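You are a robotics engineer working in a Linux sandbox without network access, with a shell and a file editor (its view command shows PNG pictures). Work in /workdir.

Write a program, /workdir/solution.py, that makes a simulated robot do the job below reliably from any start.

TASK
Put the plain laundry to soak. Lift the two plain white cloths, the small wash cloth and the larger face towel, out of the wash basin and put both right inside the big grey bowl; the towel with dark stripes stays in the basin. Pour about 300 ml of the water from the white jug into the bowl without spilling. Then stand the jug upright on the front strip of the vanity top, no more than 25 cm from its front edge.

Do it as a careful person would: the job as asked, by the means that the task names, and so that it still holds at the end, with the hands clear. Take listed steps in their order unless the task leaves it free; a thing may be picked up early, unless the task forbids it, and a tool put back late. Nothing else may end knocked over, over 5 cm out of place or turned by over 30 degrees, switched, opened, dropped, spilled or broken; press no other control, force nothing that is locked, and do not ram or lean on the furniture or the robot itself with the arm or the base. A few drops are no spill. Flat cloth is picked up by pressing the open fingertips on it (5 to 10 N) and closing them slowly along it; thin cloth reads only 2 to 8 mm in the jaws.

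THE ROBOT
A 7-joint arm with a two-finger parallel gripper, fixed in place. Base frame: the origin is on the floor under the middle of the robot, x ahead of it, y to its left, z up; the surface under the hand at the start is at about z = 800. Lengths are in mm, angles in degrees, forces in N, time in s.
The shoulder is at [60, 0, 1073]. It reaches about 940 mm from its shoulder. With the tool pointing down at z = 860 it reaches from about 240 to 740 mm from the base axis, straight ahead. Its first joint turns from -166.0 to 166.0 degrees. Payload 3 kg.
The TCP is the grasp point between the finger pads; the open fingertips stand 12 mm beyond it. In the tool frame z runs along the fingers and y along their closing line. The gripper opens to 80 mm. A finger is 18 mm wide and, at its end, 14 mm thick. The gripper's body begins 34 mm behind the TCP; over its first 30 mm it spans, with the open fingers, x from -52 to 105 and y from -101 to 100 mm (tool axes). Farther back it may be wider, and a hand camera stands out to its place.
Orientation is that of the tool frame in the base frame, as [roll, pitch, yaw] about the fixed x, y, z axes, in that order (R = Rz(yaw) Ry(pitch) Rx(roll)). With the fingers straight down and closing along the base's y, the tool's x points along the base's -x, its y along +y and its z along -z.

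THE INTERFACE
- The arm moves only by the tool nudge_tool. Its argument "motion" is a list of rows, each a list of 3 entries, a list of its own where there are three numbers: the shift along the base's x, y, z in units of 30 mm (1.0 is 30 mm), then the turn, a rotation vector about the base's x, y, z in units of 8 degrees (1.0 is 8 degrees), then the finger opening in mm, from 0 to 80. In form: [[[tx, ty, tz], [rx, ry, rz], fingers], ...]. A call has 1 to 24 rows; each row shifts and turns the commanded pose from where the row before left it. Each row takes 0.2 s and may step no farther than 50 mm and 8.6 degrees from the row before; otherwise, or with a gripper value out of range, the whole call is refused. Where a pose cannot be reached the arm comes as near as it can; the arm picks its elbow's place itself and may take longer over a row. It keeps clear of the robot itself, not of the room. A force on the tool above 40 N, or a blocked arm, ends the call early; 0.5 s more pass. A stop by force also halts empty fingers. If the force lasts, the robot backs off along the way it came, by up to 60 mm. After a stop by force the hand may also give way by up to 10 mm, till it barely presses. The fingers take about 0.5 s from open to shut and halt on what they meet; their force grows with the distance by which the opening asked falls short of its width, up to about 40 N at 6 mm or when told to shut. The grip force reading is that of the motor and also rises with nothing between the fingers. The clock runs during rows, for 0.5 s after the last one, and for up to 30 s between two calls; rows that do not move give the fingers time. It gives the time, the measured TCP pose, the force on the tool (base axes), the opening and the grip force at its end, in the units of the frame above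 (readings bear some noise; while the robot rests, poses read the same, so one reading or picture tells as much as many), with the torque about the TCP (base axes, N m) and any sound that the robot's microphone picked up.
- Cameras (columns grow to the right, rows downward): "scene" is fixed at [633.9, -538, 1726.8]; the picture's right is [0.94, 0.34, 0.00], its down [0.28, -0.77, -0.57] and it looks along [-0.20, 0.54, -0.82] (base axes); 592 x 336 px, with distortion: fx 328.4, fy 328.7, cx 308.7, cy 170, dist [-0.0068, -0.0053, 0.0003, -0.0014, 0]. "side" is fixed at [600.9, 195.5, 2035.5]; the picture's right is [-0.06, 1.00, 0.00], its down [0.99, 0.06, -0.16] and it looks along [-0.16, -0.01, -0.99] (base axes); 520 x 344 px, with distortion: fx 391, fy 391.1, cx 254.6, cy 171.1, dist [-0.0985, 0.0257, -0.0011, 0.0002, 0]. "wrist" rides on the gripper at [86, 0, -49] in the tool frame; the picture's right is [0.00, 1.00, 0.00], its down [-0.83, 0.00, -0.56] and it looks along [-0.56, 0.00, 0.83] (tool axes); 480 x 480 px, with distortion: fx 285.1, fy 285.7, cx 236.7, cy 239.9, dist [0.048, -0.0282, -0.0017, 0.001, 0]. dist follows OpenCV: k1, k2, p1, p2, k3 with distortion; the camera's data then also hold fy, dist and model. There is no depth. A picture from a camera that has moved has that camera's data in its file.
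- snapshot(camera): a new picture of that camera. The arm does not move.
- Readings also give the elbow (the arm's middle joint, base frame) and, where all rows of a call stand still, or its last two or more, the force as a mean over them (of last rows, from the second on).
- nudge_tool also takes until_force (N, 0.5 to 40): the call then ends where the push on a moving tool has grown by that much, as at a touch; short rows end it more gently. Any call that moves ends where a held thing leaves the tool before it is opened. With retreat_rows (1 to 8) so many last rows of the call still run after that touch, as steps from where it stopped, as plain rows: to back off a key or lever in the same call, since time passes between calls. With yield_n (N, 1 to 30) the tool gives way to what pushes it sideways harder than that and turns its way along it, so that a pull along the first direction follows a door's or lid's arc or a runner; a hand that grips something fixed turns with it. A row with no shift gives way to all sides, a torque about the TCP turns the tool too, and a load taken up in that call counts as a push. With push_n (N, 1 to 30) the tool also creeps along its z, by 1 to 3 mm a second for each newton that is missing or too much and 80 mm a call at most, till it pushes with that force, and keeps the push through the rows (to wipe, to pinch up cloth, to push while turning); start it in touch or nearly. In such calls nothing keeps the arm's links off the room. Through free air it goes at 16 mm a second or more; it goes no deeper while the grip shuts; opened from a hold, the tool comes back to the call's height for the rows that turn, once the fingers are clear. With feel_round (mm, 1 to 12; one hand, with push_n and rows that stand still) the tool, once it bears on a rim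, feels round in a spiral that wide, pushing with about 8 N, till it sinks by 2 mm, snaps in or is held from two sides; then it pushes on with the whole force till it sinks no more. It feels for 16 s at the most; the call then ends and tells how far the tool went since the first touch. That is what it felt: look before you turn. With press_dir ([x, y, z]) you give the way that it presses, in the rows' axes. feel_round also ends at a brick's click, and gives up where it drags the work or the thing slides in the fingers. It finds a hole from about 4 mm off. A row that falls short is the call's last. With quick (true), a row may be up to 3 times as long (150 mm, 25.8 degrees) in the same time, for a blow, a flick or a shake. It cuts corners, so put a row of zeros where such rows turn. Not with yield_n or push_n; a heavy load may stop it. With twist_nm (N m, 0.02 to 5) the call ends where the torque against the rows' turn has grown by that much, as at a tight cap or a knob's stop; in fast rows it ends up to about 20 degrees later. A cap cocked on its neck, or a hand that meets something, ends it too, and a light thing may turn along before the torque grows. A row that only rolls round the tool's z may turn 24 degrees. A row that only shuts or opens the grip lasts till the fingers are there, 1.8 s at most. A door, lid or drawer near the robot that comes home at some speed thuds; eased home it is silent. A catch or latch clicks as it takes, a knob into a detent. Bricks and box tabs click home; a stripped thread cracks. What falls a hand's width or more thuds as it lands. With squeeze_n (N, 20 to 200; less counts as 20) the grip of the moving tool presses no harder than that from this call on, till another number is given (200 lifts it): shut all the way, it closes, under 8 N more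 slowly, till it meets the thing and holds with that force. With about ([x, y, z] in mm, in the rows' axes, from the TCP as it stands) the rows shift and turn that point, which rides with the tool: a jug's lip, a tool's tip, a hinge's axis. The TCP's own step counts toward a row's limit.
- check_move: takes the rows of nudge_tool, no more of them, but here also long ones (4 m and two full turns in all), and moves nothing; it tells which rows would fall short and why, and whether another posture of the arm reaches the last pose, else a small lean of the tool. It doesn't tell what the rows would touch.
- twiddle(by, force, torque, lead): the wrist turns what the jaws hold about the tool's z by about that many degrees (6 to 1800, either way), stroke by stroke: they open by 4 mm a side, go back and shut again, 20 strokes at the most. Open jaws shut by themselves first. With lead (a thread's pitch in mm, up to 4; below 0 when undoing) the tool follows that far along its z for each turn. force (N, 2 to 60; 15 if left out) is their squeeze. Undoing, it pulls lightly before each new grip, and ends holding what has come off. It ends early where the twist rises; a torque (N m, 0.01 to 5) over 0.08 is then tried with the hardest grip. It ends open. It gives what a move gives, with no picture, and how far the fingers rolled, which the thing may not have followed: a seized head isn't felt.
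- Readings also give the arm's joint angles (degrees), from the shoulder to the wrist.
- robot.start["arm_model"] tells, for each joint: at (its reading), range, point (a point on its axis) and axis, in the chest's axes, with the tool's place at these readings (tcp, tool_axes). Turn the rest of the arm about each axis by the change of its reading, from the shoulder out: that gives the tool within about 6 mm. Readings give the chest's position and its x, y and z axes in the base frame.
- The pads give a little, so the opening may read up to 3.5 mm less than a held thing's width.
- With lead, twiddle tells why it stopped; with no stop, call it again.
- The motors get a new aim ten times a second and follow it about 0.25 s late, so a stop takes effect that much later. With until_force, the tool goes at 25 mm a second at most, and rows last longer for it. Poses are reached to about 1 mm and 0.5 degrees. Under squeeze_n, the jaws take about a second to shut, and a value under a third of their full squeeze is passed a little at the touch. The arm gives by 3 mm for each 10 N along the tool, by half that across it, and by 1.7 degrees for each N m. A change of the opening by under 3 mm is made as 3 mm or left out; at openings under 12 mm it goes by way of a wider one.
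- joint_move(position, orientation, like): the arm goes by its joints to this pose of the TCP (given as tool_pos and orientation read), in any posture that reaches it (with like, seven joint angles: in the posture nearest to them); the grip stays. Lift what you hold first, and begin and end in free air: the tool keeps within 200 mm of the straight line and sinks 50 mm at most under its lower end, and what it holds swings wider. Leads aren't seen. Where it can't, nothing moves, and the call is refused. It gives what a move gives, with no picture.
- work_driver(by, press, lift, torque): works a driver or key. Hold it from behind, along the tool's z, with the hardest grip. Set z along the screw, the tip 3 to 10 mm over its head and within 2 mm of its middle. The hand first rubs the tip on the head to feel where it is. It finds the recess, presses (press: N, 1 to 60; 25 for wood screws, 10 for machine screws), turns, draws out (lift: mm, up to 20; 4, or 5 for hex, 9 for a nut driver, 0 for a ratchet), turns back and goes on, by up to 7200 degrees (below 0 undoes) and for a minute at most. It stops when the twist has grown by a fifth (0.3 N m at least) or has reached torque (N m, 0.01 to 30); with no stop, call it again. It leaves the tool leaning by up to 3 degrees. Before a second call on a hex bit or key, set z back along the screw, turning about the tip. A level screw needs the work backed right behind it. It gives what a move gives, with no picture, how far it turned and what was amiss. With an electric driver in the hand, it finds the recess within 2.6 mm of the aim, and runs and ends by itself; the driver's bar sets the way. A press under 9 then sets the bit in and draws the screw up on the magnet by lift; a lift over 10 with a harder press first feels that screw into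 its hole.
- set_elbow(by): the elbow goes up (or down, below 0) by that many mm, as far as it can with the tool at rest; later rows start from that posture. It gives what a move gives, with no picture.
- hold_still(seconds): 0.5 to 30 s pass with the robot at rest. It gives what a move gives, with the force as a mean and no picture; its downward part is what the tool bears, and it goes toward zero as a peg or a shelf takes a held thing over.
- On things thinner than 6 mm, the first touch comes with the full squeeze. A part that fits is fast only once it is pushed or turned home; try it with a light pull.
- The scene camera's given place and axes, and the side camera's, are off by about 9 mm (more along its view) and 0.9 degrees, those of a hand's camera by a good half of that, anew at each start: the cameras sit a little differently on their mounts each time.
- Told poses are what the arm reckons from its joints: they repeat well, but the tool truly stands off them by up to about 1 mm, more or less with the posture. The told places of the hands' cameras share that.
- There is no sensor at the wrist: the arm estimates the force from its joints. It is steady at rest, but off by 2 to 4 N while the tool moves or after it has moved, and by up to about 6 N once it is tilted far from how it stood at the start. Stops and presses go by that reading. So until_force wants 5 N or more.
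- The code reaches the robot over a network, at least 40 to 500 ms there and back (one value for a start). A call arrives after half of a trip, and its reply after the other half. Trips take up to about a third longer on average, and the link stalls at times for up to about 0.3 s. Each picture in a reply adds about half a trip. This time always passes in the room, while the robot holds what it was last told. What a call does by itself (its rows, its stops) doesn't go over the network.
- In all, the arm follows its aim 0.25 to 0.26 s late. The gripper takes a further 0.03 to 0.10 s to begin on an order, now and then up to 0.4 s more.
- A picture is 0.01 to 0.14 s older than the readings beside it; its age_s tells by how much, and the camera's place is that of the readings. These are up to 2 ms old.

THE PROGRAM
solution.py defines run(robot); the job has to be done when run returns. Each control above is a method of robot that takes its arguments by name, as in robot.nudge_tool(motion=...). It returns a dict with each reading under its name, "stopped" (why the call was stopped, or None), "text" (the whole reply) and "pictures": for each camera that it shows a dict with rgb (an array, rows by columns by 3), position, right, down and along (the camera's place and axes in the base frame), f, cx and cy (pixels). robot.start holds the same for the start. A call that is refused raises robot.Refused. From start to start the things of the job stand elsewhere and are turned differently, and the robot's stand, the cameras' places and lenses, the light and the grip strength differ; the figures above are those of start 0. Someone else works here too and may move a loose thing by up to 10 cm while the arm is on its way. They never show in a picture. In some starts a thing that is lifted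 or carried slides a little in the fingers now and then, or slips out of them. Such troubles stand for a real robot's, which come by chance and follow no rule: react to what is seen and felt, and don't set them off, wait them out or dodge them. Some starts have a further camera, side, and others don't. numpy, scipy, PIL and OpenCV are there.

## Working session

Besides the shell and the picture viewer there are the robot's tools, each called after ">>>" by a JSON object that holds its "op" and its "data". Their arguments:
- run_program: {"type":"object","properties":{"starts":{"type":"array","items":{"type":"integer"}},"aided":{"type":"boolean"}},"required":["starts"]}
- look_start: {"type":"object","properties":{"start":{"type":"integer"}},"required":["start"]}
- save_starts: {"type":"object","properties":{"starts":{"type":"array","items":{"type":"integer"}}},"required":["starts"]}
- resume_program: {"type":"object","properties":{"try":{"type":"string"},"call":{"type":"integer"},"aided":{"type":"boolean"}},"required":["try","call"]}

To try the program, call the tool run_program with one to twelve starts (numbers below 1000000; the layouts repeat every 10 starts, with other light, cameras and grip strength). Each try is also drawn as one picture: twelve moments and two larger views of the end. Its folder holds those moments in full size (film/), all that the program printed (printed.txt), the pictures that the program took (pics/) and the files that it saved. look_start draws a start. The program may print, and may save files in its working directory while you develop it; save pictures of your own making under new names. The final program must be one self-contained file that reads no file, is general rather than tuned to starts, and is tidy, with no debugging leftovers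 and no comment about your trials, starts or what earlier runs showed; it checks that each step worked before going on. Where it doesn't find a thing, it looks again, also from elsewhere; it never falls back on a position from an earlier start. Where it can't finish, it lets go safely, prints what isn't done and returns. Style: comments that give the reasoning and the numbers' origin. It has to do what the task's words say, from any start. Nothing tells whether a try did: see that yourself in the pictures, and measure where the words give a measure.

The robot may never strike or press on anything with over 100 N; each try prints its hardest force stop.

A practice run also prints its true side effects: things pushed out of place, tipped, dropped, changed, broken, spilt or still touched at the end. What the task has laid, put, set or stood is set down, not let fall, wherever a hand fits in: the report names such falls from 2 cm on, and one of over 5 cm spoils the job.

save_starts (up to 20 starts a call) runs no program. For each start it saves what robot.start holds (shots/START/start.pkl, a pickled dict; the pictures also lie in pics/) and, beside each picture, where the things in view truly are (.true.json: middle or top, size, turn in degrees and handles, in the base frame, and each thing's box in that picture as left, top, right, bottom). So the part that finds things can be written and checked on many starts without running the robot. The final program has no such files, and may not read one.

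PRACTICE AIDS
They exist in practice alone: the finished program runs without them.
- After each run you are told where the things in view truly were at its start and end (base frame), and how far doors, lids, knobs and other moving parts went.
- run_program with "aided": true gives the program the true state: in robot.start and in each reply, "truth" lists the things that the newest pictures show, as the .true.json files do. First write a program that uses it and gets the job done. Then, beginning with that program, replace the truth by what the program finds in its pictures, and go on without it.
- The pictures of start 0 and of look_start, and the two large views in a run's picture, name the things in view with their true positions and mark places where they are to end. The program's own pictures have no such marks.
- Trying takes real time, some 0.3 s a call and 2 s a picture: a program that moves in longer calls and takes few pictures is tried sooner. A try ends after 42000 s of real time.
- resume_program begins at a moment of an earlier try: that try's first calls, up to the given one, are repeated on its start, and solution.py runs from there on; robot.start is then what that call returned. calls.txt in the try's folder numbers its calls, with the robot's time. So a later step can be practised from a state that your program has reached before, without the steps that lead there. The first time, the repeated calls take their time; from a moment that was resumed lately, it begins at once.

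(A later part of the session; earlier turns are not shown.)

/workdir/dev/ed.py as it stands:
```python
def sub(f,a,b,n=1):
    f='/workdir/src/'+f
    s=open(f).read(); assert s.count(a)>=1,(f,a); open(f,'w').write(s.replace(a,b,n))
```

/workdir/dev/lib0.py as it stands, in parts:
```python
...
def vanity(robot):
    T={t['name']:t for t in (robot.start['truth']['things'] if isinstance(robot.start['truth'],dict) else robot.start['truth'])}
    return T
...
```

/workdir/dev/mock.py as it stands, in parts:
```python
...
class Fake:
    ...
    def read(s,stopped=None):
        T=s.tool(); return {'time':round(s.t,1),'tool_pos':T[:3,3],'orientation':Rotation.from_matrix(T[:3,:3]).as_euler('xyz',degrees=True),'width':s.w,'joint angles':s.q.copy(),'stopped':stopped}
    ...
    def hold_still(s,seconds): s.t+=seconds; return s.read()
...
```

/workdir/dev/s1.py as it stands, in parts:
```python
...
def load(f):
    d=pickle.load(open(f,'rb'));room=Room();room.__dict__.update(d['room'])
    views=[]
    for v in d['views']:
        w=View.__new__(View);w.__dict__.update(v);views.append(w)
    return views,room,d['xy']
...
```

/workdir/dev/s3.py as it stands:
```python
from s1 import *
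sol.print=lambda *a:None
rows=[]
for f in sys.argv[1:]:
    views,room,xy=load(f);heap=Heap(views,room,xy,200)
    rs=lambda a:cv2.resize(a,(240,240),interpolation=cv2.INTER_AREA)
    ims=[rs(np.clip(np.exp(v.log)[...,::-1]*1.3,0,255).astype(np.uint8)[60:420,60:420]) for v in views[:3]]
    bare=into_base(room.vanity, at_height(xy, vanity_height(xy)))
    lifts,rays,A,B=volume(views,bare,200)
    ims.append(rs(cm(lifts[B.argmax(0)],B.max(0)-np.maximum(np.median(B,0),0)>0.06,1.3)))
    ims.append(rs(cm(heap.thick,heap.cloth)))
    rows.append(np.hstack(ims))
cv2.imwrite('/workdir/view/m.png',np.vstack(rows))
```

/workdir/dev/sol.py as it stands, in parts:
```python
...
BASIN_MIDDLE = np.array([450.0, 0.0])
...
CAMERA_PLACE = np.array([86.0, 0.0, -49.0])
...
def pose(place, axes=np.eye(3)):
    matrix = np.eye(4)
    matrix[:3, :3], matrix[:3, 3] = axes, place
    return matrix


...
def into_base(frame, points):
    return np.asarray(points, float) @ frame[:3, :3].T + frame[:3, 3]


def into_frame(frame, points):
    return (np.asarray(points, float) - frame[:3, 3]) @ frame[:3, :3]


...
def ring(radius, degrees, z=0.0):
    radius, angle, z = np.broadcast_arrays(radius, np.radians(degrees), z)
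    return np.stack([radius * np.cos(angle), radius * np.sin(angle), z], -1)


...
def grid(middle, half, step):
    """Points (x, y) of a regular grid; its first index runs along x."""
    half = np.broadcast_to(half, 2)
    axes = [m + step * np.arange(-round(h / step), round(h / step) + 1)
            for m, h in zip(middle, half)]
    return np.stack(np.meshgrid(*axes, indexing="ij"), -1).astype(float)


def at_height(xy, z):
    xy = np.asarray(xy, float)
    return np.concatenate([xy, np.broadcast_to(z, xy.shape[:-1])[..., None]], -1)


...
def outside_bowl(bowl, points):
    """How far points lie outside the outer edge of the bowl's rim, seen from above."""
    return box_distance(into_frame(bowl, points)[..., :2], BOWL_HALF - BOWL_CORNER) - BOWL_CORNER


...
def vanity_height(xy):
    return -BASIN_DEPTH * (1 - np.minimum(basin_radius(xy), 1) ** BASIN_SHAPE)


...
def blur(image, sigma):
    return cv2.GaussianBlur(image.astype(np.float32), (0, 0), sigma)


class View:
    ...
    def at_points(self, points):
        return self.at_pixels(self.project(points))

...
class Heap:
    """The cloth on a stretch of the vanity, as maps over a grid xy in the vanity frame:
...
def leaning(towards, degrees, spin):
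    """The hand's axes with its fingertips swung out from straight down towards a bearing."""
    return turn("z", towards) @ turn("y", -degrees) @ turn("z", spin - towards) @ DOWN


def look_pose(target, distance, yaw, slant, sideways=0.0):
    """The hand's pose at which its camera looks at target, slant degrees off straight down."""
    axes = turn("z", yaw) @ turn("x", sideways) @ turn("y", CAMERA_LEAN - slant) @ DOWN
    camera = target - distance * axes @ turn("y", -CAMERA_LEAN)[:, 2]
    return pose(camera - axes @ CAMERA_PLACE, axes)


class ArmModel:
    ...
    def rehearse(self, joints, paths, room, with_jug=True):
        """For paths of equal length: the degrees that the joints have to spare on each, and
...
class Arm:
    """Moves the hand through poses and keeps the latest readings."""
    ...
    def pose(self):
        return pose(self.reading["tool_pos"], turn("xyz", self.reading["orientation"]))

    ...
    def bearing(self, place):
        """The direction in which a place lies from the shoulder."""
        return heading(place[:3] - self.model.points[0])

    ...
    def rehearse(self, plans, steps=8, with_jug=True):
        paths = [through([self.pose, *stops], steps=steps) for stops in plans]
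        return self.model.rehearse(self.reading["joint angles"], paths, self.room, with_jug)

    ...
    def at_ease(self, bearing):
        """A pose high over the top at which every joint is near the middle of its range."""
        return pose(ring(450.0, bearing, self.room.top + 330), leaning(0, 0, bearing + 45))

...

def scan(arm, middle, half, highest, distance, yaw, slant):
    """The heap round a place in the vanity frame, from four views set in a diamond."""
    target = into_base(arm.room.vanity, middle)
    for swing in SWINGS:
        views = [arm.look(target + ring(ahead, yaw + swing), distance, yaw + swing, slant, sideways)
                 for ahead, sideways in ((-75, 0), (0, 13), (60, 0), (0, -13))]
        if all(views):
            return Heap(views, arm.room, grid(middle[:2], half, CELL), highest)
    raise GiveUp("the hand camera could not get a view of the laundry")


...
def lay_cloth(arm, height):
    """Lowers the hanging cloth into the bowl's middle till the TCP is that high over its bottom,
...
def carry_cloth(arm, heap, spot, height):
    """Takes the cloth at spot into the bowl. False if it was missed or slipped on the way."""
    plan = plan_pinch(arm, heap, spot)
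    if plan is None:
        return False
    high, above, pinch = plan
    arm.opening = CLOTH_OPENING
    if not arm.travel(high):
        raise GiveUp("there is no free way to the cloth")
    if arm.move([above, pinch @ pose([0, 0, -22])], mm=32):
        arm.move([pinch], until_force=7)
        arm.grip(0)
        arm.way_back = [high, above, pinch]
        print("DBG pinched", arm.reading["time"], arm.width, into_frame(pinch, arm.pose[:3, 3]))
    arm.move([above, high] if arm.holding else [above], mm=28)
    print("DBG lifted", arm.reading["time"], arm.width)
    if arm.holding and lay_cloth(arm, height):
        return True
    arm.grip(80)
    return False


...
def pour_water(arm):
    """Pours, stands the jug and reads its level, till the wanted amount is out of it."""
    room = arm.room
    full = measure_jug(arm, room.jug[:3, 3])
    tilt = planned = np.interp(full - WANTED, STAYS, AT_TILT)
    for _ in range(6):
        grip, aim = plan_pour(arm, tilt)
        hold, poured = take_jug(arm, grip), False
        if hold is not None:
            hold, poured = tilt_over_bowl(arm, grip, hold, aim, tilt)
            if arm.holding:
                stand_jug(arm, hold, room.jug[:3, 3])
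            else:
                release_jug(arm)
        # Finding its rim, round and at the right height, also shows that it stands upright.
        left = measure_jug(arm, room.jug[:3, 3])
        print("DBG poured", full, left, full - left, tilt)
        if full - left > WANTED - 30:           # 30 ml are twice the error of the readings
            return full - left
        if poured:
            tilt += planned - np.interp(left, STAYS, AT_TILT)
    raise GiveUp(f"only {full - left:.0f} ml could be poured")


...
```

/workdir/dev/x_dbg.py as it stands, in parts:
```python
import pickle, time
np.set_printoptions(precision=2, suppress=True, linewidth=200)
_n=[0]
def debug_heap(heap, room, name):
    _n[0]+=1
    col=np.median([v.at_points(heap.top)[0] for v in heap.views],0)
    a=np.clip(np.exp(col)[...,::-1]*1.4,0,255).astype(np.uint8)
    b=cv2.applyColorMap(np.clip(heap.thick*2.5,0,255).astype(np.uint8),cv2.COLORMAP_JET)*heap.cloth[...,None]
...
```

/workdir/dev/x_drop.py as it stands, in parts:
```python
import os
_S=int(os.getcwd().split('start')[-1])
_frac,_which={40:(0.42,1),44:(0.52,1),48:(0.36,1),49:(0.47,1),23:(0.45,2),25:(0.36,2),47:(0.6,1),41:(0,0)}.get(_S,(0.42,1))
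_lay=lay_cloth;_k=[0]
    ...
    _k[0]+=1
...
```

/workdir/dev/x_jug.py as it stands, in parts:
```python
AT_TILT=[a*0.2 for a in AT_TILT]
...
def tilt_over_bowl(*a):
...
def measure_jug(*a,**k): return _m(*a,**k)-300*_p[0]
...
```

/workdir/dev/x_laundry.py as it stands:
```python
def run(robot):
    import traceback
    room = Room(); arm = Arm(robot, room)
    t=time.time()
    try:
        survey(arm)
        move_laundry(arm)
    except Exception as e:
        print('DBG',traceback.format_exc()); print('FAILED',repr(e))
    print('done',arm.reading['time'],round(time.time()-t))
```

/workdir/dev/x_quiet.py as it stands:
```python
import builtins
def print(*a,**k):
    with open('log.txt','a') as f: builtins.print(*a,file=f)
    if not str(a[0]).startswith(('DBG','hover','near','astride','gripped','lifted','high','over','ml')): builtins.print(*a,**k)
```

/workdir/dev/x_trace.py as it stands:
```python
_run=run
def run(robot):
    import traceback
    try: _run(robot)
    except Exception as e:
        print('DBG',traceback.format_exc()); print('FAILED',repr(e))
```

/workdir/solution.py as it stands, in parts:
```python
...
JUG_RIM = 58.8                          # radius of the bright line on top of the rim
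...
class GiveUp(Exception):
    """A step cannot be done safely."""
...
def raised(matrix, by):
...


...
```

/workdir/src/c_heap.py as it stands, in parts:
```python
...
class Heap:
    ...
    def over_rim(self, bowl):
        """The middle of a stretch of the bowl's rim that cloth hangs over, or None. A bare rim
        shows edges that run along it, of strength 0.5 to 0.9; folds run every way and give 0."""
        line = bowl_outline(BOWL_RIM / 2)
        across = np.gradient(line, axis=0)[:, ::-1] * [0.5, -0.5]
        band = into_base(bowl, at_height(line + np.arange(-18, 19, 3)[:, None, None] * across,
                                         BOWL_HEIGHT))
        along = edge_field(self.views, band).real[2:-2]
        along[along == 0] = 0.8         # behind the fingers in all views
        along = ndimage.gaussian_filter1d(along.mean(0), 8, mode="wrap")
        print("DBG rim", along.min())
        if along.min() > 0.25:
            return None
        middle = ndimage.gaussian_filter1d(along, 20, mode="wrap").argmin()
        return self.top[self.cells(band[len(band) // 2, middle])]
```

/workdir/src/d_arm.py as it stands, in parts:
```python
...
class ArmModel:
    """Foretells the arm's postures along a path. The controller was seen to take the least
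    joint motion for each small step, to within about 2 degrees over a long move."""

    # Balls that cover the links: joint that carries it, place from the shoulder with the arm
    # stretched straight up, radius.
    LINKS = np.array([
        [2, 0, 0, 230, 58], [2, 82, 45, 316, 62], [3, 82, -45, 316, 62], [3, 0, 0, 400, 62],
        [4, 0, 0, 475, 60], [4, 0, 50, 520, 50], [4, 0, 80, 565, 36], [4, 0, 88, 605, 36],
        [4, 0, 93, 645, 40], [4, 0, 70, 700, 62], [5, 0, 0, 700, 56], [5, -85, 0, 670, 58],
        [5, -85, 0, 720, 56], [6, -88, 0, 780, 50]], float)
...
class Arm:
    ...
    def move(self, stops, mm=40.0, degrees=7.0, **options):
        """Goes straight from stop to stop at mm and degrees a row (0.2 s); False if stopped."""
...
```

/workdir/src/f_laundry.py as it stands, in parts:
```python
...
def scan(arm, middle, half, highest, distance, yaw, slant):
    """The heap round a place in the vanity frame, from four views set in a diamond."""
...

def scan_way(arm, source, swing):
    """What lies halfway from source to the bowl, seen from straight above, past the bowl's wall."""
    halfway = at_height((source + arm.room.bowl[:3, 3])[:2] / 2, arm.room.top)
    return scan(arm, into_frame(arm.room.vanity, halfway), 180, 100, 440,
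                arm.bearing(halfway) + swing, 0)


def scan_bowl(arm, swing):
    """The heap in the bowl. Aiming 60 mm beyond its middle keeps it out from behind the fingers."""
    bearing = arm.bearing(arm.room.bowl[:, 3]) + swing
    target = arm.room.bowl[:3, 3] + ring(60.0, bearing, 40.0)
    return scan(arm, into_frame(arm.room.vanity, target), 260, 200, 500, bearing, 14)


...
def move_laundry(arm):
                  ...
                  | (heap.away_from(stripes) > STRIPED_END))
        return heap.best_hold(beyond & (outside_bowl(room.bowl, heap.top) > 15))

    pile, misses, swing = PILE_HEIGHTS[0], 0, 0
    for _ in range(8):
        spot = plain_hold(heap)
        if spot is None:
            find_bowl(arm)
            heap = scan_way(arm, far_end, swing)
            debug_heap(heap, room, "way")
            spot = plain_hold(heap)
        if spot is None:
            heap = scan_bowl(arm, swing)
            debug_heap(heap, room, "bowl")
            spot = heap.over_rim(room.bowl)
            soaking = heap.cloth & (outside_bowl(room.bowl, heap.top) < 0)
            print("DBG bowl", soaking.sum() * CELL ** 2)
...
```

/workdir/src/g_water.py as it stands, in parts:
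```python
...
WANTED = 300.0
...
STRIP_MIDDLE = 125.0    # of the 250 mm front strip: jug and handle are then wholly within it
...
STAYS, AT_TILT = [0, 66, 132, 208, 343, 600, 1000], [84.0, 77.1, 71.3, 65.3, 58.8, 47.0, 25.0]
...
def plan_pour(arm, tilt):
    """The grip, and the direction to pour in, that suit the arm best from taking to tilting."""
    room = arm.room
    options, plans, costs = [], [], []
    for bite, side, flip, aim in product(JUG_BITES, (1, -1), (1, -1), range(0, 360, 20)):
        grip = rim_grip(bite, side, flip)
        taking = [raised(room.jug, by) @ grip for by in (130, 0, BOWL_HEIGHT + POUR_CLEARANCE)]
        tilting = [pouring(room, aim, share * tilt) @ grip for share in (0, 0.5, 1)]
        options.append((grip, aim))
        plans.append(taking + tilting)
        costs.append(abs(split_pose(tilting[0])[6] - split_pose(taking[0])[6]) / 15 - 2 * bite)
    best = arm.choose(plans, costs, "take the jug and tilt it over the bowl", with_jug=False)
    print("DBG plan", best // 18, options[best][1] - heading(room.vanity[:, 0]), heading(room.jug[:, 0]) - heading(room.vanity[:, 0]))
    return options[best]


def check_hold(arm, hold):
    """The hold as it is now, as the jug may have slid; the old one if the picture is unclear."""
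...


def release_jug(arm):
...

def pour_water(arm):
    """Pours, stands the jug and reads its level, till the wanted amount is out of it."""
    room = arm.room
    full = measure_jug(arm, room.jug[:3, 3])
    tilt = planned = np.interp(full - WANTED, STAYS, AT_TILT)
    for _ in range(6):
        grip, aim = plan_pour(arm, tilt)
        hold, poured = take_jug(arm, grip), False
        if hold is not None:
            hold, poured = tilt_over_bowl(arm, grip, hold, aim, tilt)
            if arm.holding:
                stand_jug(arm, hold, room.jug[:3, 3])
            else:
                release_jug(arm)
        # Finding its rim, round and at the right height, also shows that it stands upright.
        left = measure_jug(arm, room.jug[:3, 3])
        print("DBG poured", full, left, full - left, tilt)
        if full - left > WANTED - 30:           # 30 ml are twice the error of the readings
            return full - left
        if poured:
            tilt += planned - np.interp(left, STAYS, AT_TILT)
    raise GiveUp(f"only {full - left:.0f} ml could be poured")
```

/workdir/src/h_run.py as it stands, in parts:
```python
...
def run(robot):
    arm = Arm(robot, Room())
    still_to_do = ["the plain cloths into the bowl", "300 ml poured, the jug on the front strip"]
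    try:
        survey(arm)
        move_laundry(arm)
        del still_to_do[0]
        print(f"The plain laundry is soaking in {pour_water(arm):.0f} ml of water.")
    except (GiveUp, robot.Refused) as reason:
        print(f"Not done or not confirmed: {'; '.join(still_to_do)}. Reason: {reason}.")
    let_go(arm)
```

View /workdir/view/m.png

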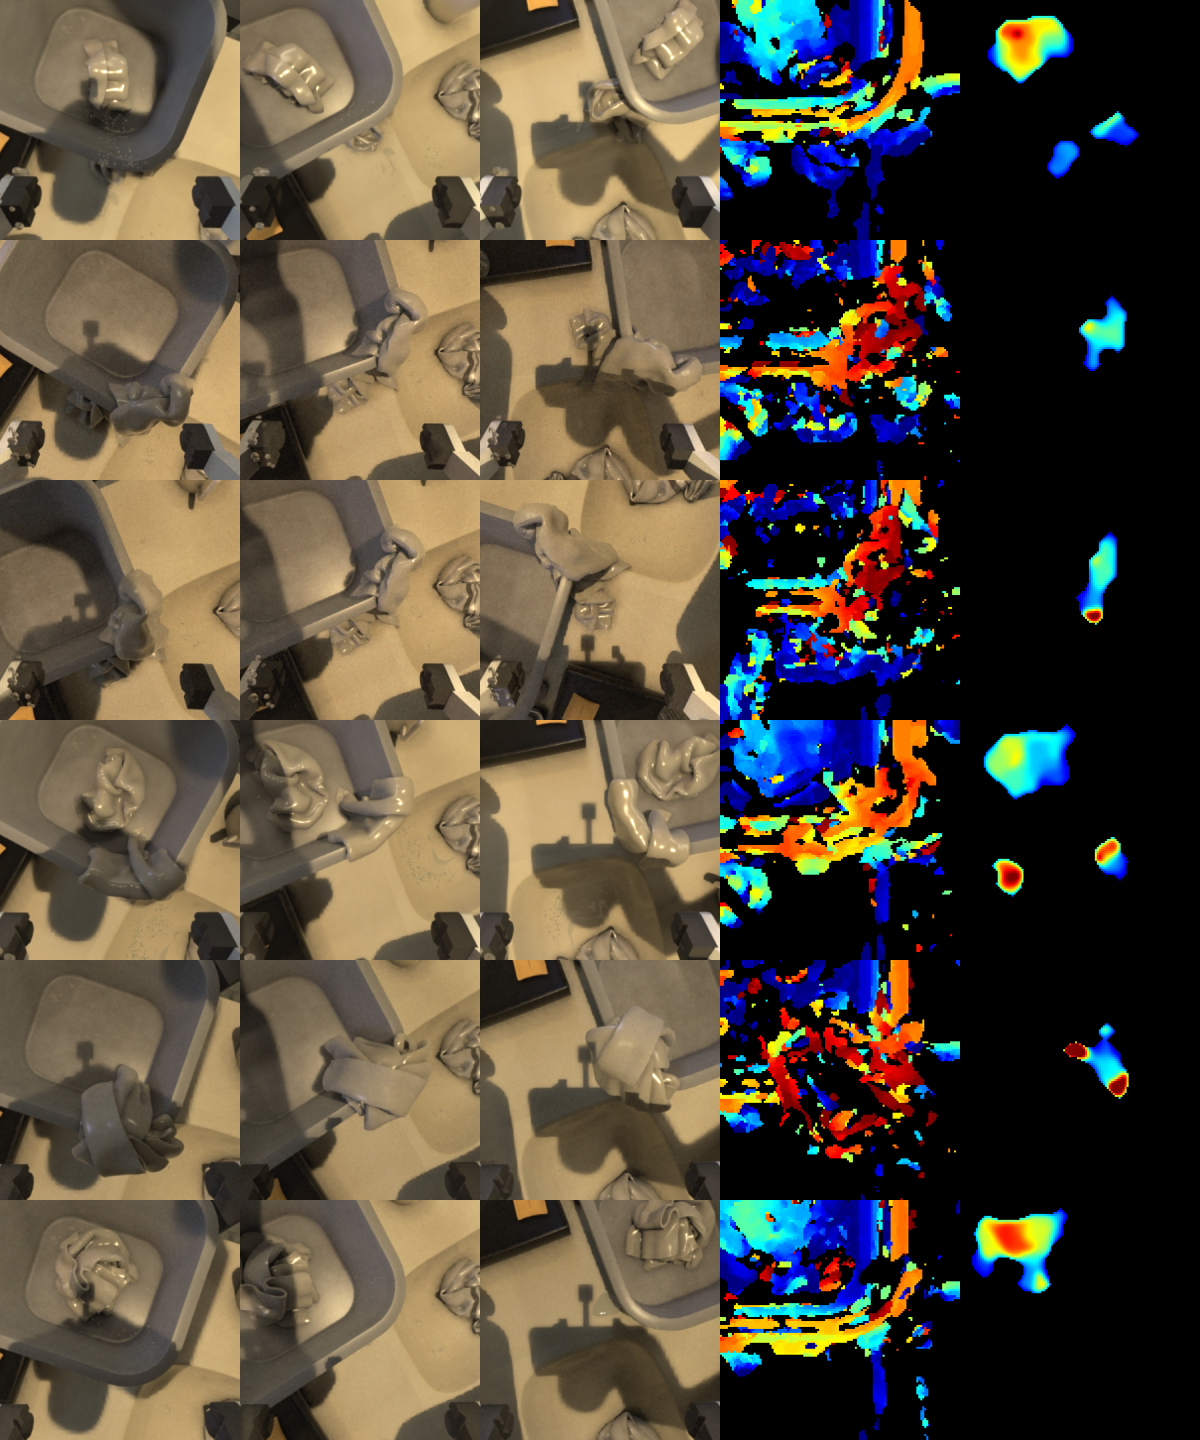

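```bash
cd /workdir/dev; cat > s6.py <<'EOF'
from s1 import *
ims=[]
for f in sys.argv[1:]:
    views,room,xy=load(f)
    xy=grid([390,-230],[150,170],0.8);p=into_base(room.vanity,at_height(xy,vanity_height(xy)))
    c=views[1].at_points(p)[0].mean(-1);c=np.clip(128+(c-blur(c,12))*500,0,255).astype(np.uint8)
    ims.append(c)
cv2.imwrite('/workdir/view/m.png',np.vstack([np.hstack(ims[i:i+3]) for i in range(0,len(ims),3)]))
EOF
python s6.py ../runs/014_start41/*way.pkl ../runs/014_start23/*way.pkl  ../runs/011_start20/heap3_basin.pkl ../runs/011_start25/heap3_basin.pkl ../runs/011_start21/heap2_basin.pkl ../runs/010_start10/heap5_basin.pkl
```

```text
(no output)
```

View /workdir/view/m.png

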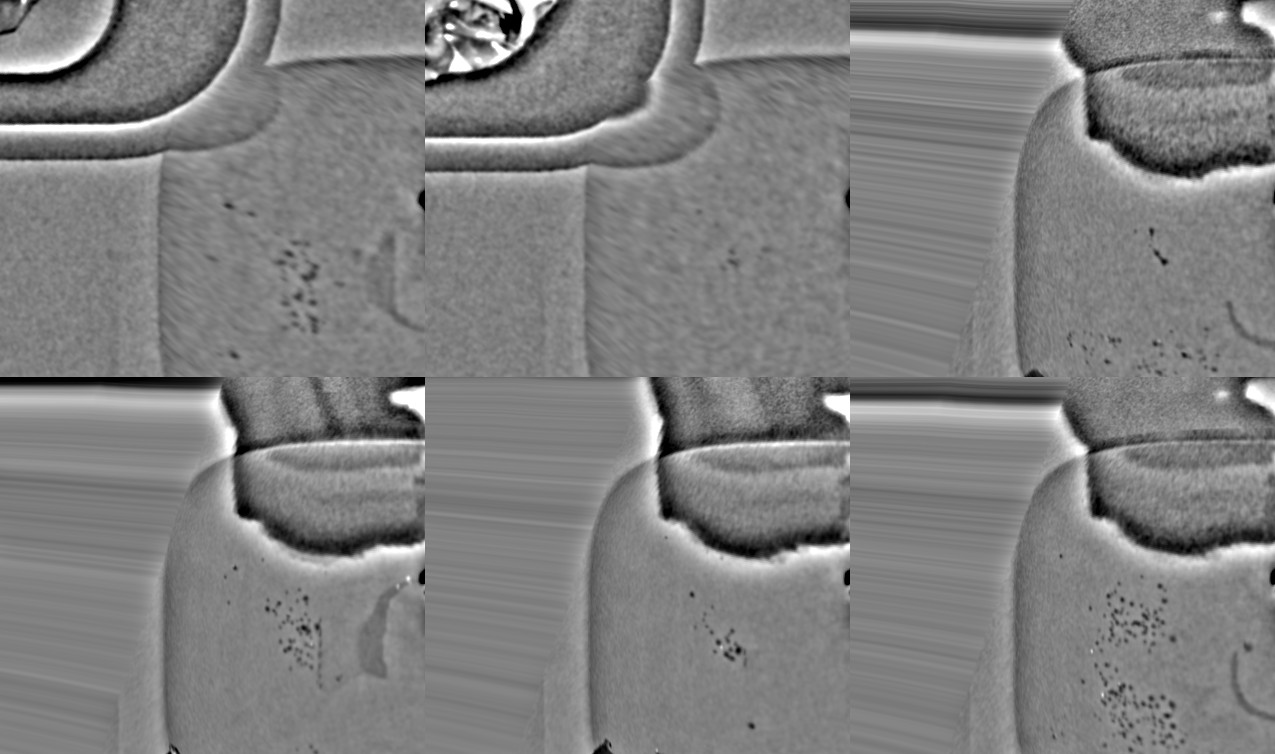

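```bash
cd /workdir; python - <<'EOF'
import sys; sys.path.insert(0,'/workdir/dev')
from ed import sub
sub('c_heap.py','along.min() > 0.25:','along.min() > 0.42:')
sub('c_heap.py','of strength 0.5 to 0.9; folds run every way and give 0."""','of strength 0.6 to 0.9; folds give 0.3 at the most."""')
sub('f_laundry.py','distance, yaw, slant):','distance, yaw, slant, sideways=0):')
sub('f_laundry.py','''distance, yaw + swing, slant, sideways)
                 for ahead, sideways in''','''distance, yaw + swing, slant,
                          sideways + roll)
                 for ahead, roll in''')
sub('f_laundry.py','''    if arm.holding and lay_cloth(arm, height):
        return True
''','''    if arm.holding:
        arm.reading = arm.robot.hold_still(seconds=1.0)     # the wet cloth drips into the basin
        if lay_cloth(arm, height):
            return True
''')
EOF
cat src/*.py dev/x_dbg.py > dev/sol.py; cd dev; cat > s7.py <<'EOF'
from s1 import *
sol.print=lambda *a:None
rooms=[load(f)[1] for f in sorted(glob.glob('../runs/01[23]*/heap1_basin.pkl'))]
class Rb: start=pickle.load(open('/workdir/shots/0/start.pkl','rb'))
T=np.array([[357,-345,10],[330,-315,10],[380,-330,10],[300,-270,10],[250,-250,10]])
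for yaw,slant,side,dist in [(0,0,0,440),(0,5,15,440),(-40,10,12,440),(-60,12,10,440),(-60,15,12,400),(-70,18,10,420),(-75,20,8,420)]:
    ok=[];vis=[]
    for room in rooms:
        arm=Arm(Rb,room);t=into_base(room.vanity,[330,-290,0]);y=arm.bearing(t)+yaw
        P=[look_pose(t+ring(a,y),dist,y,slant,side+r) for a,r in((-75,0),(0,13),(60,0),(0,-13))]
        sp,g=arm.rehearse([[arm.at_ease(arm.bearing(t)),p] for p in P]);ok.append((sp>8)&(g[:,-1]>12))
        q=into_base(room.vanity,T);vis.append([min(outside_bowl(room.bowl,x+(c-x)*140/(c-x)[2]) for c in[into_base(p,CAMERA_PLACE) for p in P]) for x in q])
    print(yaw,slant,side,dist,np.mean(ok,0),np.mean(vis,0).round())
EOF
python s7.py
```

```text
0 0 0 440 [1. 0. 0. 0.] [ -8. -13.  11. -13. -24.]
0 5 15 440 [1.   0.61 0.   0.89] [-31. -45. -15. -47. -67.]
-40 10 12 440 [1. 1. 1. 1.] [-56. -63. -40. -43. -30.]
-60 12 10 440 [1. 1. 1. 1.] [-44. -37. -27. -11.  -2.]
-60 15 12 400 [1. 1. 1. 1.] [-44. -33. -30.  -8.  -1.]
-70 18 10 420 [1. 1. 1. 1.] [-22. -10.  -7.  10.  16.]
-75 20 8 420 [1. 1. 1. 1.] [-7.  3.  7. 21. 26.]
```

```bash
cd /workdir/dev; sed -i 's/^for yaw,slant,side,dist in .*/for yaw,slant,side,dist in [(-30,12,-12,440),(-45,12,-8,440),(-50,15,-10,420),(-60,15,0,420),(-60,15,-8,420),(-70,15,0,420),(-75,18,0,420),(-80,15,0,400)]:/' s7.py; python s7.py
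```

```text
-30 12 -12 440 [1.   1.   0.   0.11] [-4. -5. 14. 10. 15.]
-45 12 -8 440 [1.   1.   0.78 0.  ] [-6. -7. 12.  9. 15.]
-50 15 -10 420 [1. 1. 1. 0.] [ 1.  3. 19. 20. 26.]
-60 15 0 420 [1. 1. 1. 1.] [-16. -11.   1.   9.  18.]
-60 15 -8 420 [1. 1. 1. 0.] [ 3.  6. 21. 22. 29.]
-70 15 0 420 [1. 1. 1. 1.] [-8. -3.  9. 18. 21.]
-75 18 0 420 [1.   1.   1.   0.94] [ 2.  9. 18. 28. 28.]
-80 15 0 400 [1. 1. 1. 1.] [ 1.  7. 18. 23. 21.]
```

```bash
cd /workdir; python - <<'EOF'
import sys; sys.path.insert(0,'/workdir/dev')
from ed import sub
sub('f_laundry.py','distance, yaw, slant, sideways=0):','distance, yaw, slant):')
sub('f_laundry.py','''distance, yaw + swing, slant,
                          sideways + roll)
                 for ahead, roll in''','''distance, yaw + swing, slant, sideways)
                 for ahead, sideways in''')
s=open('/workdir/src/f_laundry.py').read()
a=s.index('def scan_way');b=s.index('def scan_bowl')
s=s[:a]+'''def scan_way(arm, swing):
    """What lies between basin and bowl, seen from the basin's side, in under the bowl's rim."""
    bowl = into_frame(arm.room.vanity, arm.room.bowl[:3, 3])[:2]
    gangway = at_height(0.6 * bowl + 0.4 * BASIN_MIDDLE, 0.0)
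    yaw = arm.bearing(into_base(arm.room.vanity, gangway)) + np.copysign(80, bowl[1])
    return scan(arm, gangway, 180, 100, 400, yaw + swing, 15)


'''+s[b:]
s=s.replace('scan_way(arm, far_end, swing)','scan_way(arm, swing)').replace('gangway','middle')
open('/workdir/src/f_laundry.py','w').write(s)
EOF
cd dev; sed -i 's/\[330,-290,0\]/[287,-266,0]/; s/^for yaw,slant,side,dist in .*/for yaw,slant,side,dist in [(-80,15,0,400),(-90,15,0,400),(-95,15,0,400)]:/' s7.py; python s7.py; sed -i 's/\[287,-266,0\]/[314,-221,0]/; s/^for yaw,slant,side,dist in .*/for yaw,slant,side,dist in [(-80,15,0,400),(-80,10,0,400),(-85,8,0,420)]:/' s7.py; python s7.py
```

```text
-80 15 0 400 [1. 1. 1. 1.] [-3.  6. 12. 23. 26.]
-90 15 0 400 [1. 1. 1. 1.] [ 5. 11. 21. 24. 26.]
-95 15 0 400 [1. 1. 1. 1.] [ 9. 12. 25. 25. 26.]
-80 15 0 400 [1. 1. 1. 1.] [13. 22. 28. 41. 43.]
-80 10 0 400 [1. 1. 1. 1.] [ 3. 11. 19. 30. 32.]
-85 8 0 420 [1. 1. 1. 1.] [ 2.  8. 19. 27. 27.]
```

```bash
cd /workdir; python - <<'EOF'
import sys; sys.path.insert(0,'/workdir/dev')
from ed import sub
sub('f_laundry.py','at_height(0.6 * bowl + 0.4 * BASIN_MIDDLE, 0.0)','at_height((bowl + BASIN_MIDDLE) / 2, 0.0)')
sub('f_laundry.py','scan(arm, middle, 180, 100, 400','scan(arm, middle, 210, 100, 400')
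EOF
sed -i 's/.get(_S,(0.42,1))/.get(_S,(0,99))/' dev/x_drop.py
cat src/*.py dev/x_dbg.py dev/x_quiet.py dev/x_drop.py dev/x_laundry.py > solution.py
```

```text
(no output)
```

>>> {"op": "run_program", "data": {"starts": [40,48,25,52,56]}}

```text
start 40: the program ran to its end; ended at 185 s after 104 calls; force stops 0; side effects: none; picture: runs/015_start40/film.png
truly, at the start (base frame, mm): small wash cloth middle [757.0, 257.0, 725.0], its own corners [[728.0, 151.0, 768.0], [799.0, 206.0, 733.0], [744.0, 366.0, 705.0], [779.0, 371.0, 703.0]], 26% lying open; soaking bowl middle [438.0, -58.0, 885.0], turned -89.0 degrees; white face towel middle [745.0, 305.0, 732.0], its own corners [[851.0, 358.0, 767.0], [753.0, 374.0, 716.0], [608.0, 283.0, 729.0], [623.0, 344.0, 721.0]], 21% lying open; white jug middle [416.0, 364.0, 882.0], turned -131.0 degrees; front strip of the vanity top top [383.0, 191.0, 810.0], turned -89.0 degrees
truly, at the end (base frame, mm): small wash cloth middle [597.0, 30.0, 831.0], its own corners [[660.0, 6.0, 825.0], [582.0, 39.0, 822.0], [552.0, 66.0, 824.0], [593.0, -19.0, 816.0]], 19% lying open; soaking bowl middle [438.0, -58.0, 885.0], turned -89.0 degrees; white face towel middle [436.0, -52.0, 841.0], its own corners [[470.0, -102.0, 817.0], [394.0, -36.0, 816.0], [363.0, -75.0, 818.0], [451.0, -108.0, 819.0]], 14% lying open; white jug middle [416.0, 364.0, 882.0], turned -131.0 degrees; front strip of the vanity top top [383.0, 191.0, 810.0], turned -89.0 degrees
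truly, parts that move: tap lever turns from 0 (shut) to 25 (open) degrees: -0 at the start, -0 to -0 on the way, -0 at the end; tap swivel turns from -45 (shut) to 45 (open) degrees: 31 at the start, 31 to 31 on the way, 31 at the end; hand wash pump slides from 0 (shut) to 11 (open) mm: -0 at the start, -0 to -0 on the way, -0 at the end
done 184.0 928

start 48: the program ran to its end; ended at 274 s after 193 calls; force stops 0; side effects: none; picture: runs/015_start48/film.png
truly, at the start (base frame, mm): small wash cloth middle [759.0, 148.0, 711.0], its own corners [[728.0, 43.0, 754.0], [800.0, 96.0, 718.0], [749.0, 258.0, 690.0], [784.0, 262.0, 689.0]], 26% lying open; soaking bowl middle [433.0, -159.0, 870.0], turned -90.0 degrees; white face towel middle [749.0, 197.0, 717.0], its own corners [[856.0, 247.0, 752.0], [759.0, 265.0, 701.0], [612.0, 177.0, 714.0], [628.0, 238.0, 707.0]], 21% lying open; white jug middle [328.0, 252.0, 868.0], turned -29.0 degrees; front strip of the vanity top top [385.0, 91.0, 795.0], turned -90.0 degrees
truly, at the end (base frame, mm): small wash cloth middle [612.0, -13.0, 815.0], its own corners [[662.0, -10.0, 809.0], [601.0, -88.0, 802.0], [593.0, -34.0, 842.0], [574.0, 7.0, 797.0]], 19% lying open; soaking bowl middle [433.0, -159.0, 870.0], turned -90.0 degrees; white face towel middle [426.0, -169.0, 827.0], its own corners [[403.0, -183.0, 823.0], [394.0, -145.0, 802.0], [400.0, -146.0, 801.0], [492.0, -159.0, 802.0]], 13% lying open; white jug middle [328.0, 252.0, 868.0], turned -29.0 degrees; front strip of the vanity top top [385.0, 91.0, 795.0], turned -90.0 degrees; dryer switch middle [684.0, 607.0, 1180.0], slid to -0.0 (shut 0.0, open 12.0); dryer cord middle [728.0, 633.0, 1111.0]; tap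 lever middle [911.0, 294.0, 952.0], turned to -0.0 degrees (shut 0.0, open 25.0); striped hand towel middle [709.0, 322.0, 702.0], its own corners [[828.0, 322.0, 712.0], [811.0, 277.0, 700.0], [799.0, 393.0, 706.0], [714.0, 378.0, 716.0]], 18% lying open; hair dryer middle [715.0, 627.0, 1196.0], turned -90.0 degrees; dryer plug middle [584.0, 677.0, 1247.0], turned 0.0 degrees; tap swivel middle [941.0, 276.0, 927.0], turned to 31.0 degrees (shut -45.0, open 45.0)
truly, parts that move: dryer switch slides from 0 (shut) to 12 (open) mm: -0 at the start, -0 to -0 on the way, -0 at the end; tap lever turns from 0 (shut) to 25 (open) degrees: -0 at the start, -0 to -0 on the way, -0 at the end; tap swivel turns from -45 (shut) to 45 (open) degrees: 31 at the start, 31 to 31 on the way, 31 at the end; hand wash pump slides from 0 (shut) to 11 (open) mm: -0 at the start, -0 to -0 on the way, -0 at the end
FAILED GiveUp('the plain cloths could not all be got into the bowl')
done 273.4 1047

start 25: the program ran to its end; ended at 130 s after 65 calls; force stops 0; side effects: none; picture: runs/015_start25/film.png
truly, at the start (base frame, mm): small wash cloth middle [755.0, 221.0, 706.0], its own corners [[737.0, 113.0, 749.0], [802.0, 174.0, 713.0], [731.0, 328.0, 685.0], [765.0, 336.0, 684.0]], 26% lying open; soaking bowl middle [470.0, -126.0, 865.0], turned -83.0 degrees; white face towel middle [739.0, 268.0, 712.0], its own corners [[838.0, 331.0, 747.0], [740.0, 337.0, 696.0], [605.0, 231.0, 709.0], [613.0, 293.0, 702.0]], 21% lying open; white jug middle [364.0, 167.0, 863.0], turned -27.0 degrees
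truly, at the end (base frame, mm): small wash cloth middle [477.0, -144.0, 820.0], its own corners [[459.0, -145.0, 796.0], [514.0, -159.0, 811.0], [444.0, -88.0, 800.0], [497.0, -98.0, 797.0]], 16% lying open; soaking bowl middle [470.0, -126.0, 865.0], turned -83.0 degrees; white face towel middle [479.0, -111.0, 824.0], its own corners [[516.0, -141.0, 796.0], [465.0, -70.0, 797.0], [382.0, -114.0, 797.0], [428.0, -160.0, 797.0]], 18% lying open; white jug middle [364.0, 167.0, 863.0], turned -27.0 degrees; front strip of the vanity top top [391.0, 116.0, 790.0], turned -83.0 degrees
truly, parts that move: dryer switch slides from 0 (shut) to 12 (open) mm: -0 at the start, -0 to -0 on the way, -0 at the end; tap lever turns from 0 (shut) to 25 (open) degrees: -0 at the start, -0 to -0 on the way, -0 at the end; tap swivel turns from -45 (shut) to 45 (open) degrees: 31 at the start, 31 to 31 on the way, 31 at the end
done 128.7 830

start 52: the program ran to its end; ended at 156 s after 86 calls; force stops 0; side effects: none; picture: runs/015_start52/film.png
truly, at the start (base frame, mm): small wash cloth middle [852.0, 84.0, 718.0], its own corners [[814.0, -19.0, 761.0], [890.0, 29.0, 725.0], [849.0, 194.0, 697.0], [884.0, 196.0, 695.0]], 26% lying open; soaking bowl middle [507.0, -202.0, 877.0], turned -94.0 degrees; white face towel middle [845.0, 133.0, 724.0], its own corners [[955.0, 176.0, 759.0], [859.0, 201.0, 708.0], [707.0, 122.0, 721.0], [726.0, 182.0, 713.0]], 21% lying open; white jug middle [527.0, 242.0, 874.0], turned 90.0 degrees
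truly, at the end (base frame, mm): small wash cloth middle [505.0, -193.0, 879.0], its own corners [[500.0, -224.0, 859.0], [513.0, -214.0, 890.0], [529.0, -187.0, 888.0], [502.0, -145.0, 825.0]], 15% lying open; soaking bowl middle [507.0, -202.0, 877.0], turned -94.0 degrees; white face towel middle [507.0, -203.0, 830.0], its own corners [[503.0, -201.0, 808.0], [492.0, -156.0, 814.0], [424.0, -220.0, 808.0], [459.0, -244.0, 809.0]], 13% lying open; white jug middle [527.0, 242.0, 874.0], turned 90.0 degrees; front strip of the vanity top top [475.0, 50.0, 802.0], turned -94.0 degrees
truly, parts that move: dryer switch slides from 0 (shut) to 12 (open) mm: -0 at the start, -0 to -0 on the way, -0 at the end; tap lever turns from 0 (shut) to 25 (open) degrees: -0 at the start, -0 to -0 on the way, -0 at the end; tap swivel turns from -45 (shut) to 45 (open) degrees: 31 at the start, 31 to 31 on the way, 31 at the end; hand wash pump slides from 0 (shut) to 11 (open) mm: -0 at the start, -0 to -0 on the way, -0 at the end
done 155.5 968

start 56: the program ran to its end; ended at 106 s after 67 calls; force stops 0; side effects: none; picture: runs/015_start56/film.png
truly, at the start (base frame, mm): small wash cloth middle [605.0, 528.0, 724.0], its own corners [[651.0, 428.0, 767.0], [670.0, 516.0, 731.0], [525.0, 603.0, 703.0], [549.0, 630.0, 702.0]], 26% lying open; soaking bowl middle [563.0, 81.0, 883.0], turned -49.0 degrees; white face towel middle [565.0, 558.0, 730.0], its own corners [[613.0, 666.0, 765.0], [527.0, 616.0, 714.0], [475.0, 452.0, 727.0], [447.0, 509.0, 719.0]], 21% lying open; white jug middle [254.0, 463.0, 881.0], turned 83.0 degrees
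truly, at the end (base frame, mm): small wash cloth middle [573.0, 74.0, 835.0], its own corners [[568.0, 47.0, 814.0], [607.0, 85.0, 829.0], [511.0, 109.0, 827.0], [558.0, 101.0, 815.0]], 16% lying open; soaking bowl middle [563.0, 81.0, 883.0], turned -49.0 degrees; white face towel middle [568.0, 95.0, 848.0], its own corners [[611.0, 94.0, 814.0], [526.0, 136.0, 818.0], [496.0, 2.0, 815.0], [541.0, 46.0, 814.0]], 15% lying open; white jug middle [254.0, 463.0, 881.0], turned 83.0 degrees; front strip of the vanity top top [361.0, 238.0, 808.0], turned -49.0 degrees
truly, parts that move: tap lever turns from 0 (shut) to 25 (open) degrees: -0 at the start, -0 to -0 on the way, -0 at the end; tap swivel turns from -45 (shut) to 45 (open) degrees: 31 at the start, 31 to 31 on the way, 31 at the end
done 105.7 742
```

```bash
cd /workdir; for s in 40 48 25 52 56; do echo == $s $(grep -E "piece|DBG bowl|pinch|DBG rim" runs/015_start$s/log.txt | cut -c5-36 | tr '\n' ';'); done; cd dev;  python s3.py $(ls ../runs/015_start40/*way.pkl | tail -1) $(ls ../runs/015_start48/*way.pkl | tail -1) ../runs/015_start52/*way.pkl
```

```text
== 40 piece 23103.0 23535.0 62856.0;pinch [ 489. -114. -52.87 ;pinched 58.6 21.4 [-0.63 1.1 -;piece 0.0 1638.0 36360.0;piece 1305.0 4194.0 8217.0;rim 0.21547329031611484;bowl 5760.0;pinch [ 309.39 -306.55 150.04 ;pinched 122.3 14.8 [ -0.38 0.3;piece 0.0 1530.0 33885.0;piece 0.0 801.0 7488.0;rim 0.6868823135799929;bowl 16119.0;
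== 48 piece 23598.0 24183.0 64746.0;pinch [ 486. -114. -50.28 ;pinched 54.9 16.7 [-0.64 1.95 -;piece 5733.0 10485.0 45756.0;pinch [ 378. -225. 27.34 ;pinched 89.0 13.7 [-0.6 -0.05 -;piece 648.0 4122.0 39321.0;piece 6768.0 13140.0 17442.0;pinch [ 386. -297. 59.22 ;piece 0.0 342.0 38241.0;piece 5940.0 6696.0 12060.0;pinch [ 374. -303. 52.09 ;piece 0.0 4725.0 42408.0;piece 5679.0 7425.0 12780.0;pinch [ 374. -291. 61.57 ;piece 1863.0 5760.0 37332.0;piece 3915.0 8406.0 12636.0;pinch [ 377. -288. 62.56 ;piece 0.0 162.0 37935.0;piece 6138.0 6768.0 11808.0;pinch [ 371. -303. 53.73 ;piece 747.0 3555.0 36738.0;piece 5913.0 7623.0 13293.0;pinch [ 371. -300. 56.69 ;
== 25 piece 21438.0 22212.0 62514.0;pinch [ 486. -111. -53.53 ;pinched 61.9 19.2 [-1.11 1.69 -;piece 0.0 1782.0 39798.0;piece 0.0 387.0 5562.0;rim 0.6207689347234716;bowl 22833.0;
== 52 piece 22374.0 23076.0 62379.0;pinch [ 483. -108. -52.26 ;pinched 53.0 20.5 [-0.08 0.44 -;piece 10107.0 10836.0 46809.0;pinch [ 465. -150. -48.84 ;pinched 98.5 19.8 [ -0.18 0.04;piece 0.0 900.0 34767.0;piece 0.0 459.0 5013.0;rim 0.6910890149227064;bowl 11178.0;
== 56 piece 21033.0 21510.0 58797.0;pinch [ 486. -111. -58.1 ;pinched 49.4 19.2 [ -0.98 0.74;piece 0.0 225.0 36738.0;piece 0.0 270.0 5850.0;rim 0.6700973912776134;bowl 18180.0;
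```

View /workdir/view/m.png

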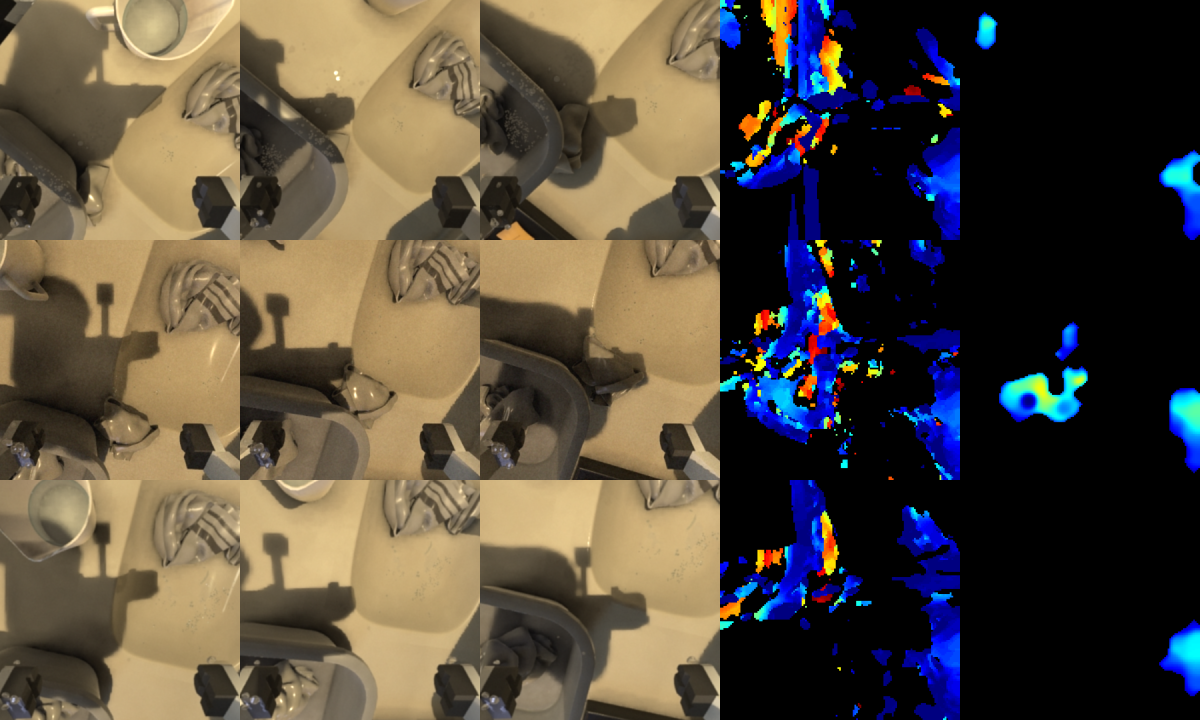

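```bash
cd /workdir; cat src/*.py dev/x_dbg.py > dev/sol.py; cd dev; cat > s8.py <<'EOF'
from s1 import *
f=sorted(glob.glob('../runs/015_start48/*way.pkl'))[0]
views,room,xy=load(f);heap=Heap(views,room,xy,100)
class Rb: start=pickle.load(open('/workdir/shots/8/start.pkl','rb'))
arm=Arm(Rb,room)
for sp in ([374,-300,55],[365,-330,30]):
  spot=into_base(room.vanity,sp);b=arm.bearing(spot)
  for side,lean in[(0,0),(180,10),(180,20),(180,30),(-135,15),(-135,25),(-135,35),(-90,25)]:
    plans=[]
    for spin in range(-90,181,15):
        p=pose(spot,leaning(b+side,lean,b+spin))@pose([0,0,15]);plans.append([arm.at_ease(b),p@pose([0,0,-120]),p])
    s,g=arm.rehearse(plans);g=g[:,8:].min(1);i=np.minimum(s,g).argmax();print(side,lean,-90+15*i,s[i].round(),g[i].round(),'|',end=' ')
  print()
EOF
python s8.py
```

```text
0 0 120 34.0 -8.0 | 180 10 -45 34.0 -7.0 | 180 20 180 22.0 -5.0 | 180 30 -90 32.0 -55.0 | -135 15 180 34.0 -10.0 | -135 25 180 34.0 -2.0 | -135 35 180 34.0 -26.0 | -90 25 -30 34.0 -11.0 | 
0 0 135 34.0 -19.0 | 180 10 -90 31.0 -12.0 | 180 20 -90 32.0 -12.0 | 180 30 -90 33.0 -46.0 | -135 15 -90 18.0 -12.0 | -135 25 -90 14.0 -12.0 | -135 35 180 34.0 -24.0 | -90 25 -90 -9.0 -12.0 | 
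```

```bash
cd /workdir; python - <<'EOF'
import sys; sys.path.insert(0,'/workdir/dev')
from ed import sub
s=open('/workdir/src/g_water.py').read()
a=s.index('def pour_water')
s=s[:a]+'''def pour_water(arm):
    """Pours, stands the jug and looks into it, till the wanted amount is out of it and it is on
    the front strip. Finding its rim, round and at the right height, shows that it is upright."""
    room = arm.room
    full = measure_jug(arm, room.jug[:3, 3])
    tilt = planned = np.interp(full - WANTED, STAYS, AT_TILT)
    for _ in range(6):
        grip, aim = plan_pour(arm, tilt)
        hold, poured = take_jug(arm, grip), False
        if hold is not None:
            if tilt > 0:
                hold, poured = tilt_over_bowl(arm, grip, hold, aim, tilt)
            stand_jug(arm, hold, room.jug[:3, 3])
        left = measure_jug(arm, room.jug[:3, 3])
        from_edge = into_frame(room.vanity, room.jug[:3, 3])[0]
        print(f"{full - left:.0f} of the jug's {full:.0f} ml are poured, "
              f"and it stands {from_edge:.0f} mm from the front edge.")
        if full - left > WANTED - 30:           # 30 ml are twice the error of the readings
            tilt = 0.0
            if abs(from_edge - STRIP_MIDDLE) < STRIP_MIDDLE - JUG_RIM:
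                return
        elif poured:
            tilt += planned - np.interp(left, STAYS, AT_TILT)
    raise GiveUp("six goes with the jug were not enough")


'''
open('/workdir/src/g_water.py','w').write(s)
sub('g_water.py','''    room = arm.room
    hold = check_hold(arm, hold)
    level =''','''    room = arm.room
    if not arm.holding:
        release_jug(arm)
        return
    hold = check_hold(arm, hold)
    level =''')
sub('h_run.py','''        del still_to_do[0]
        print(f"The plain laundry is soaking in {pour_water(arm):.0f} ml of water.")
''','''        print("The plain cloths are in the bowl, and the striped towel is still in the basin.")
        del still_to_do[0]
        pour_water(arm)
''')
sub('d_arm.py','''The controller was seen to take the least
    joint motion for each small step, to within about 2 degrees over a long move."""''','''The controller takes the least joint
    motion for each small step; doing the same here matches it to about 2 degrees."""''')
EOF
cat >> dev/x_jug.py <<'EOF'
import os
_S=int(os.getcwd().split('start')[-1]);_k=[0];_tk=take_jug
def take_jug(arm,hold):
    _k[0]+=1;R=arm.room.vanity[:3,:3]
    if _k[0]==1 and _S==60: arm.room.jug=pose(R@[-40,85,0])@arm.room.jug
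    if _k[0]==1 and _S==64: arm.room.bowl=pose(R@[-30,-90,0])@arm.room.bowl
    h=_tk(arm,hold)
    if _k[0]==1 and _S==62:
        arm.grip(20);arm.move([raised(arm.pose,40)]);arm.grip(0)
    return h
if _S==69:
    def stand_jug(*a): raise GiveUp('test')
EOF
cat src/*.py dev/x_dbg.py dev/x_quiet.py dev/x_jug.py dev/x_trace.py > solution.py
```

```text
(no output)
```

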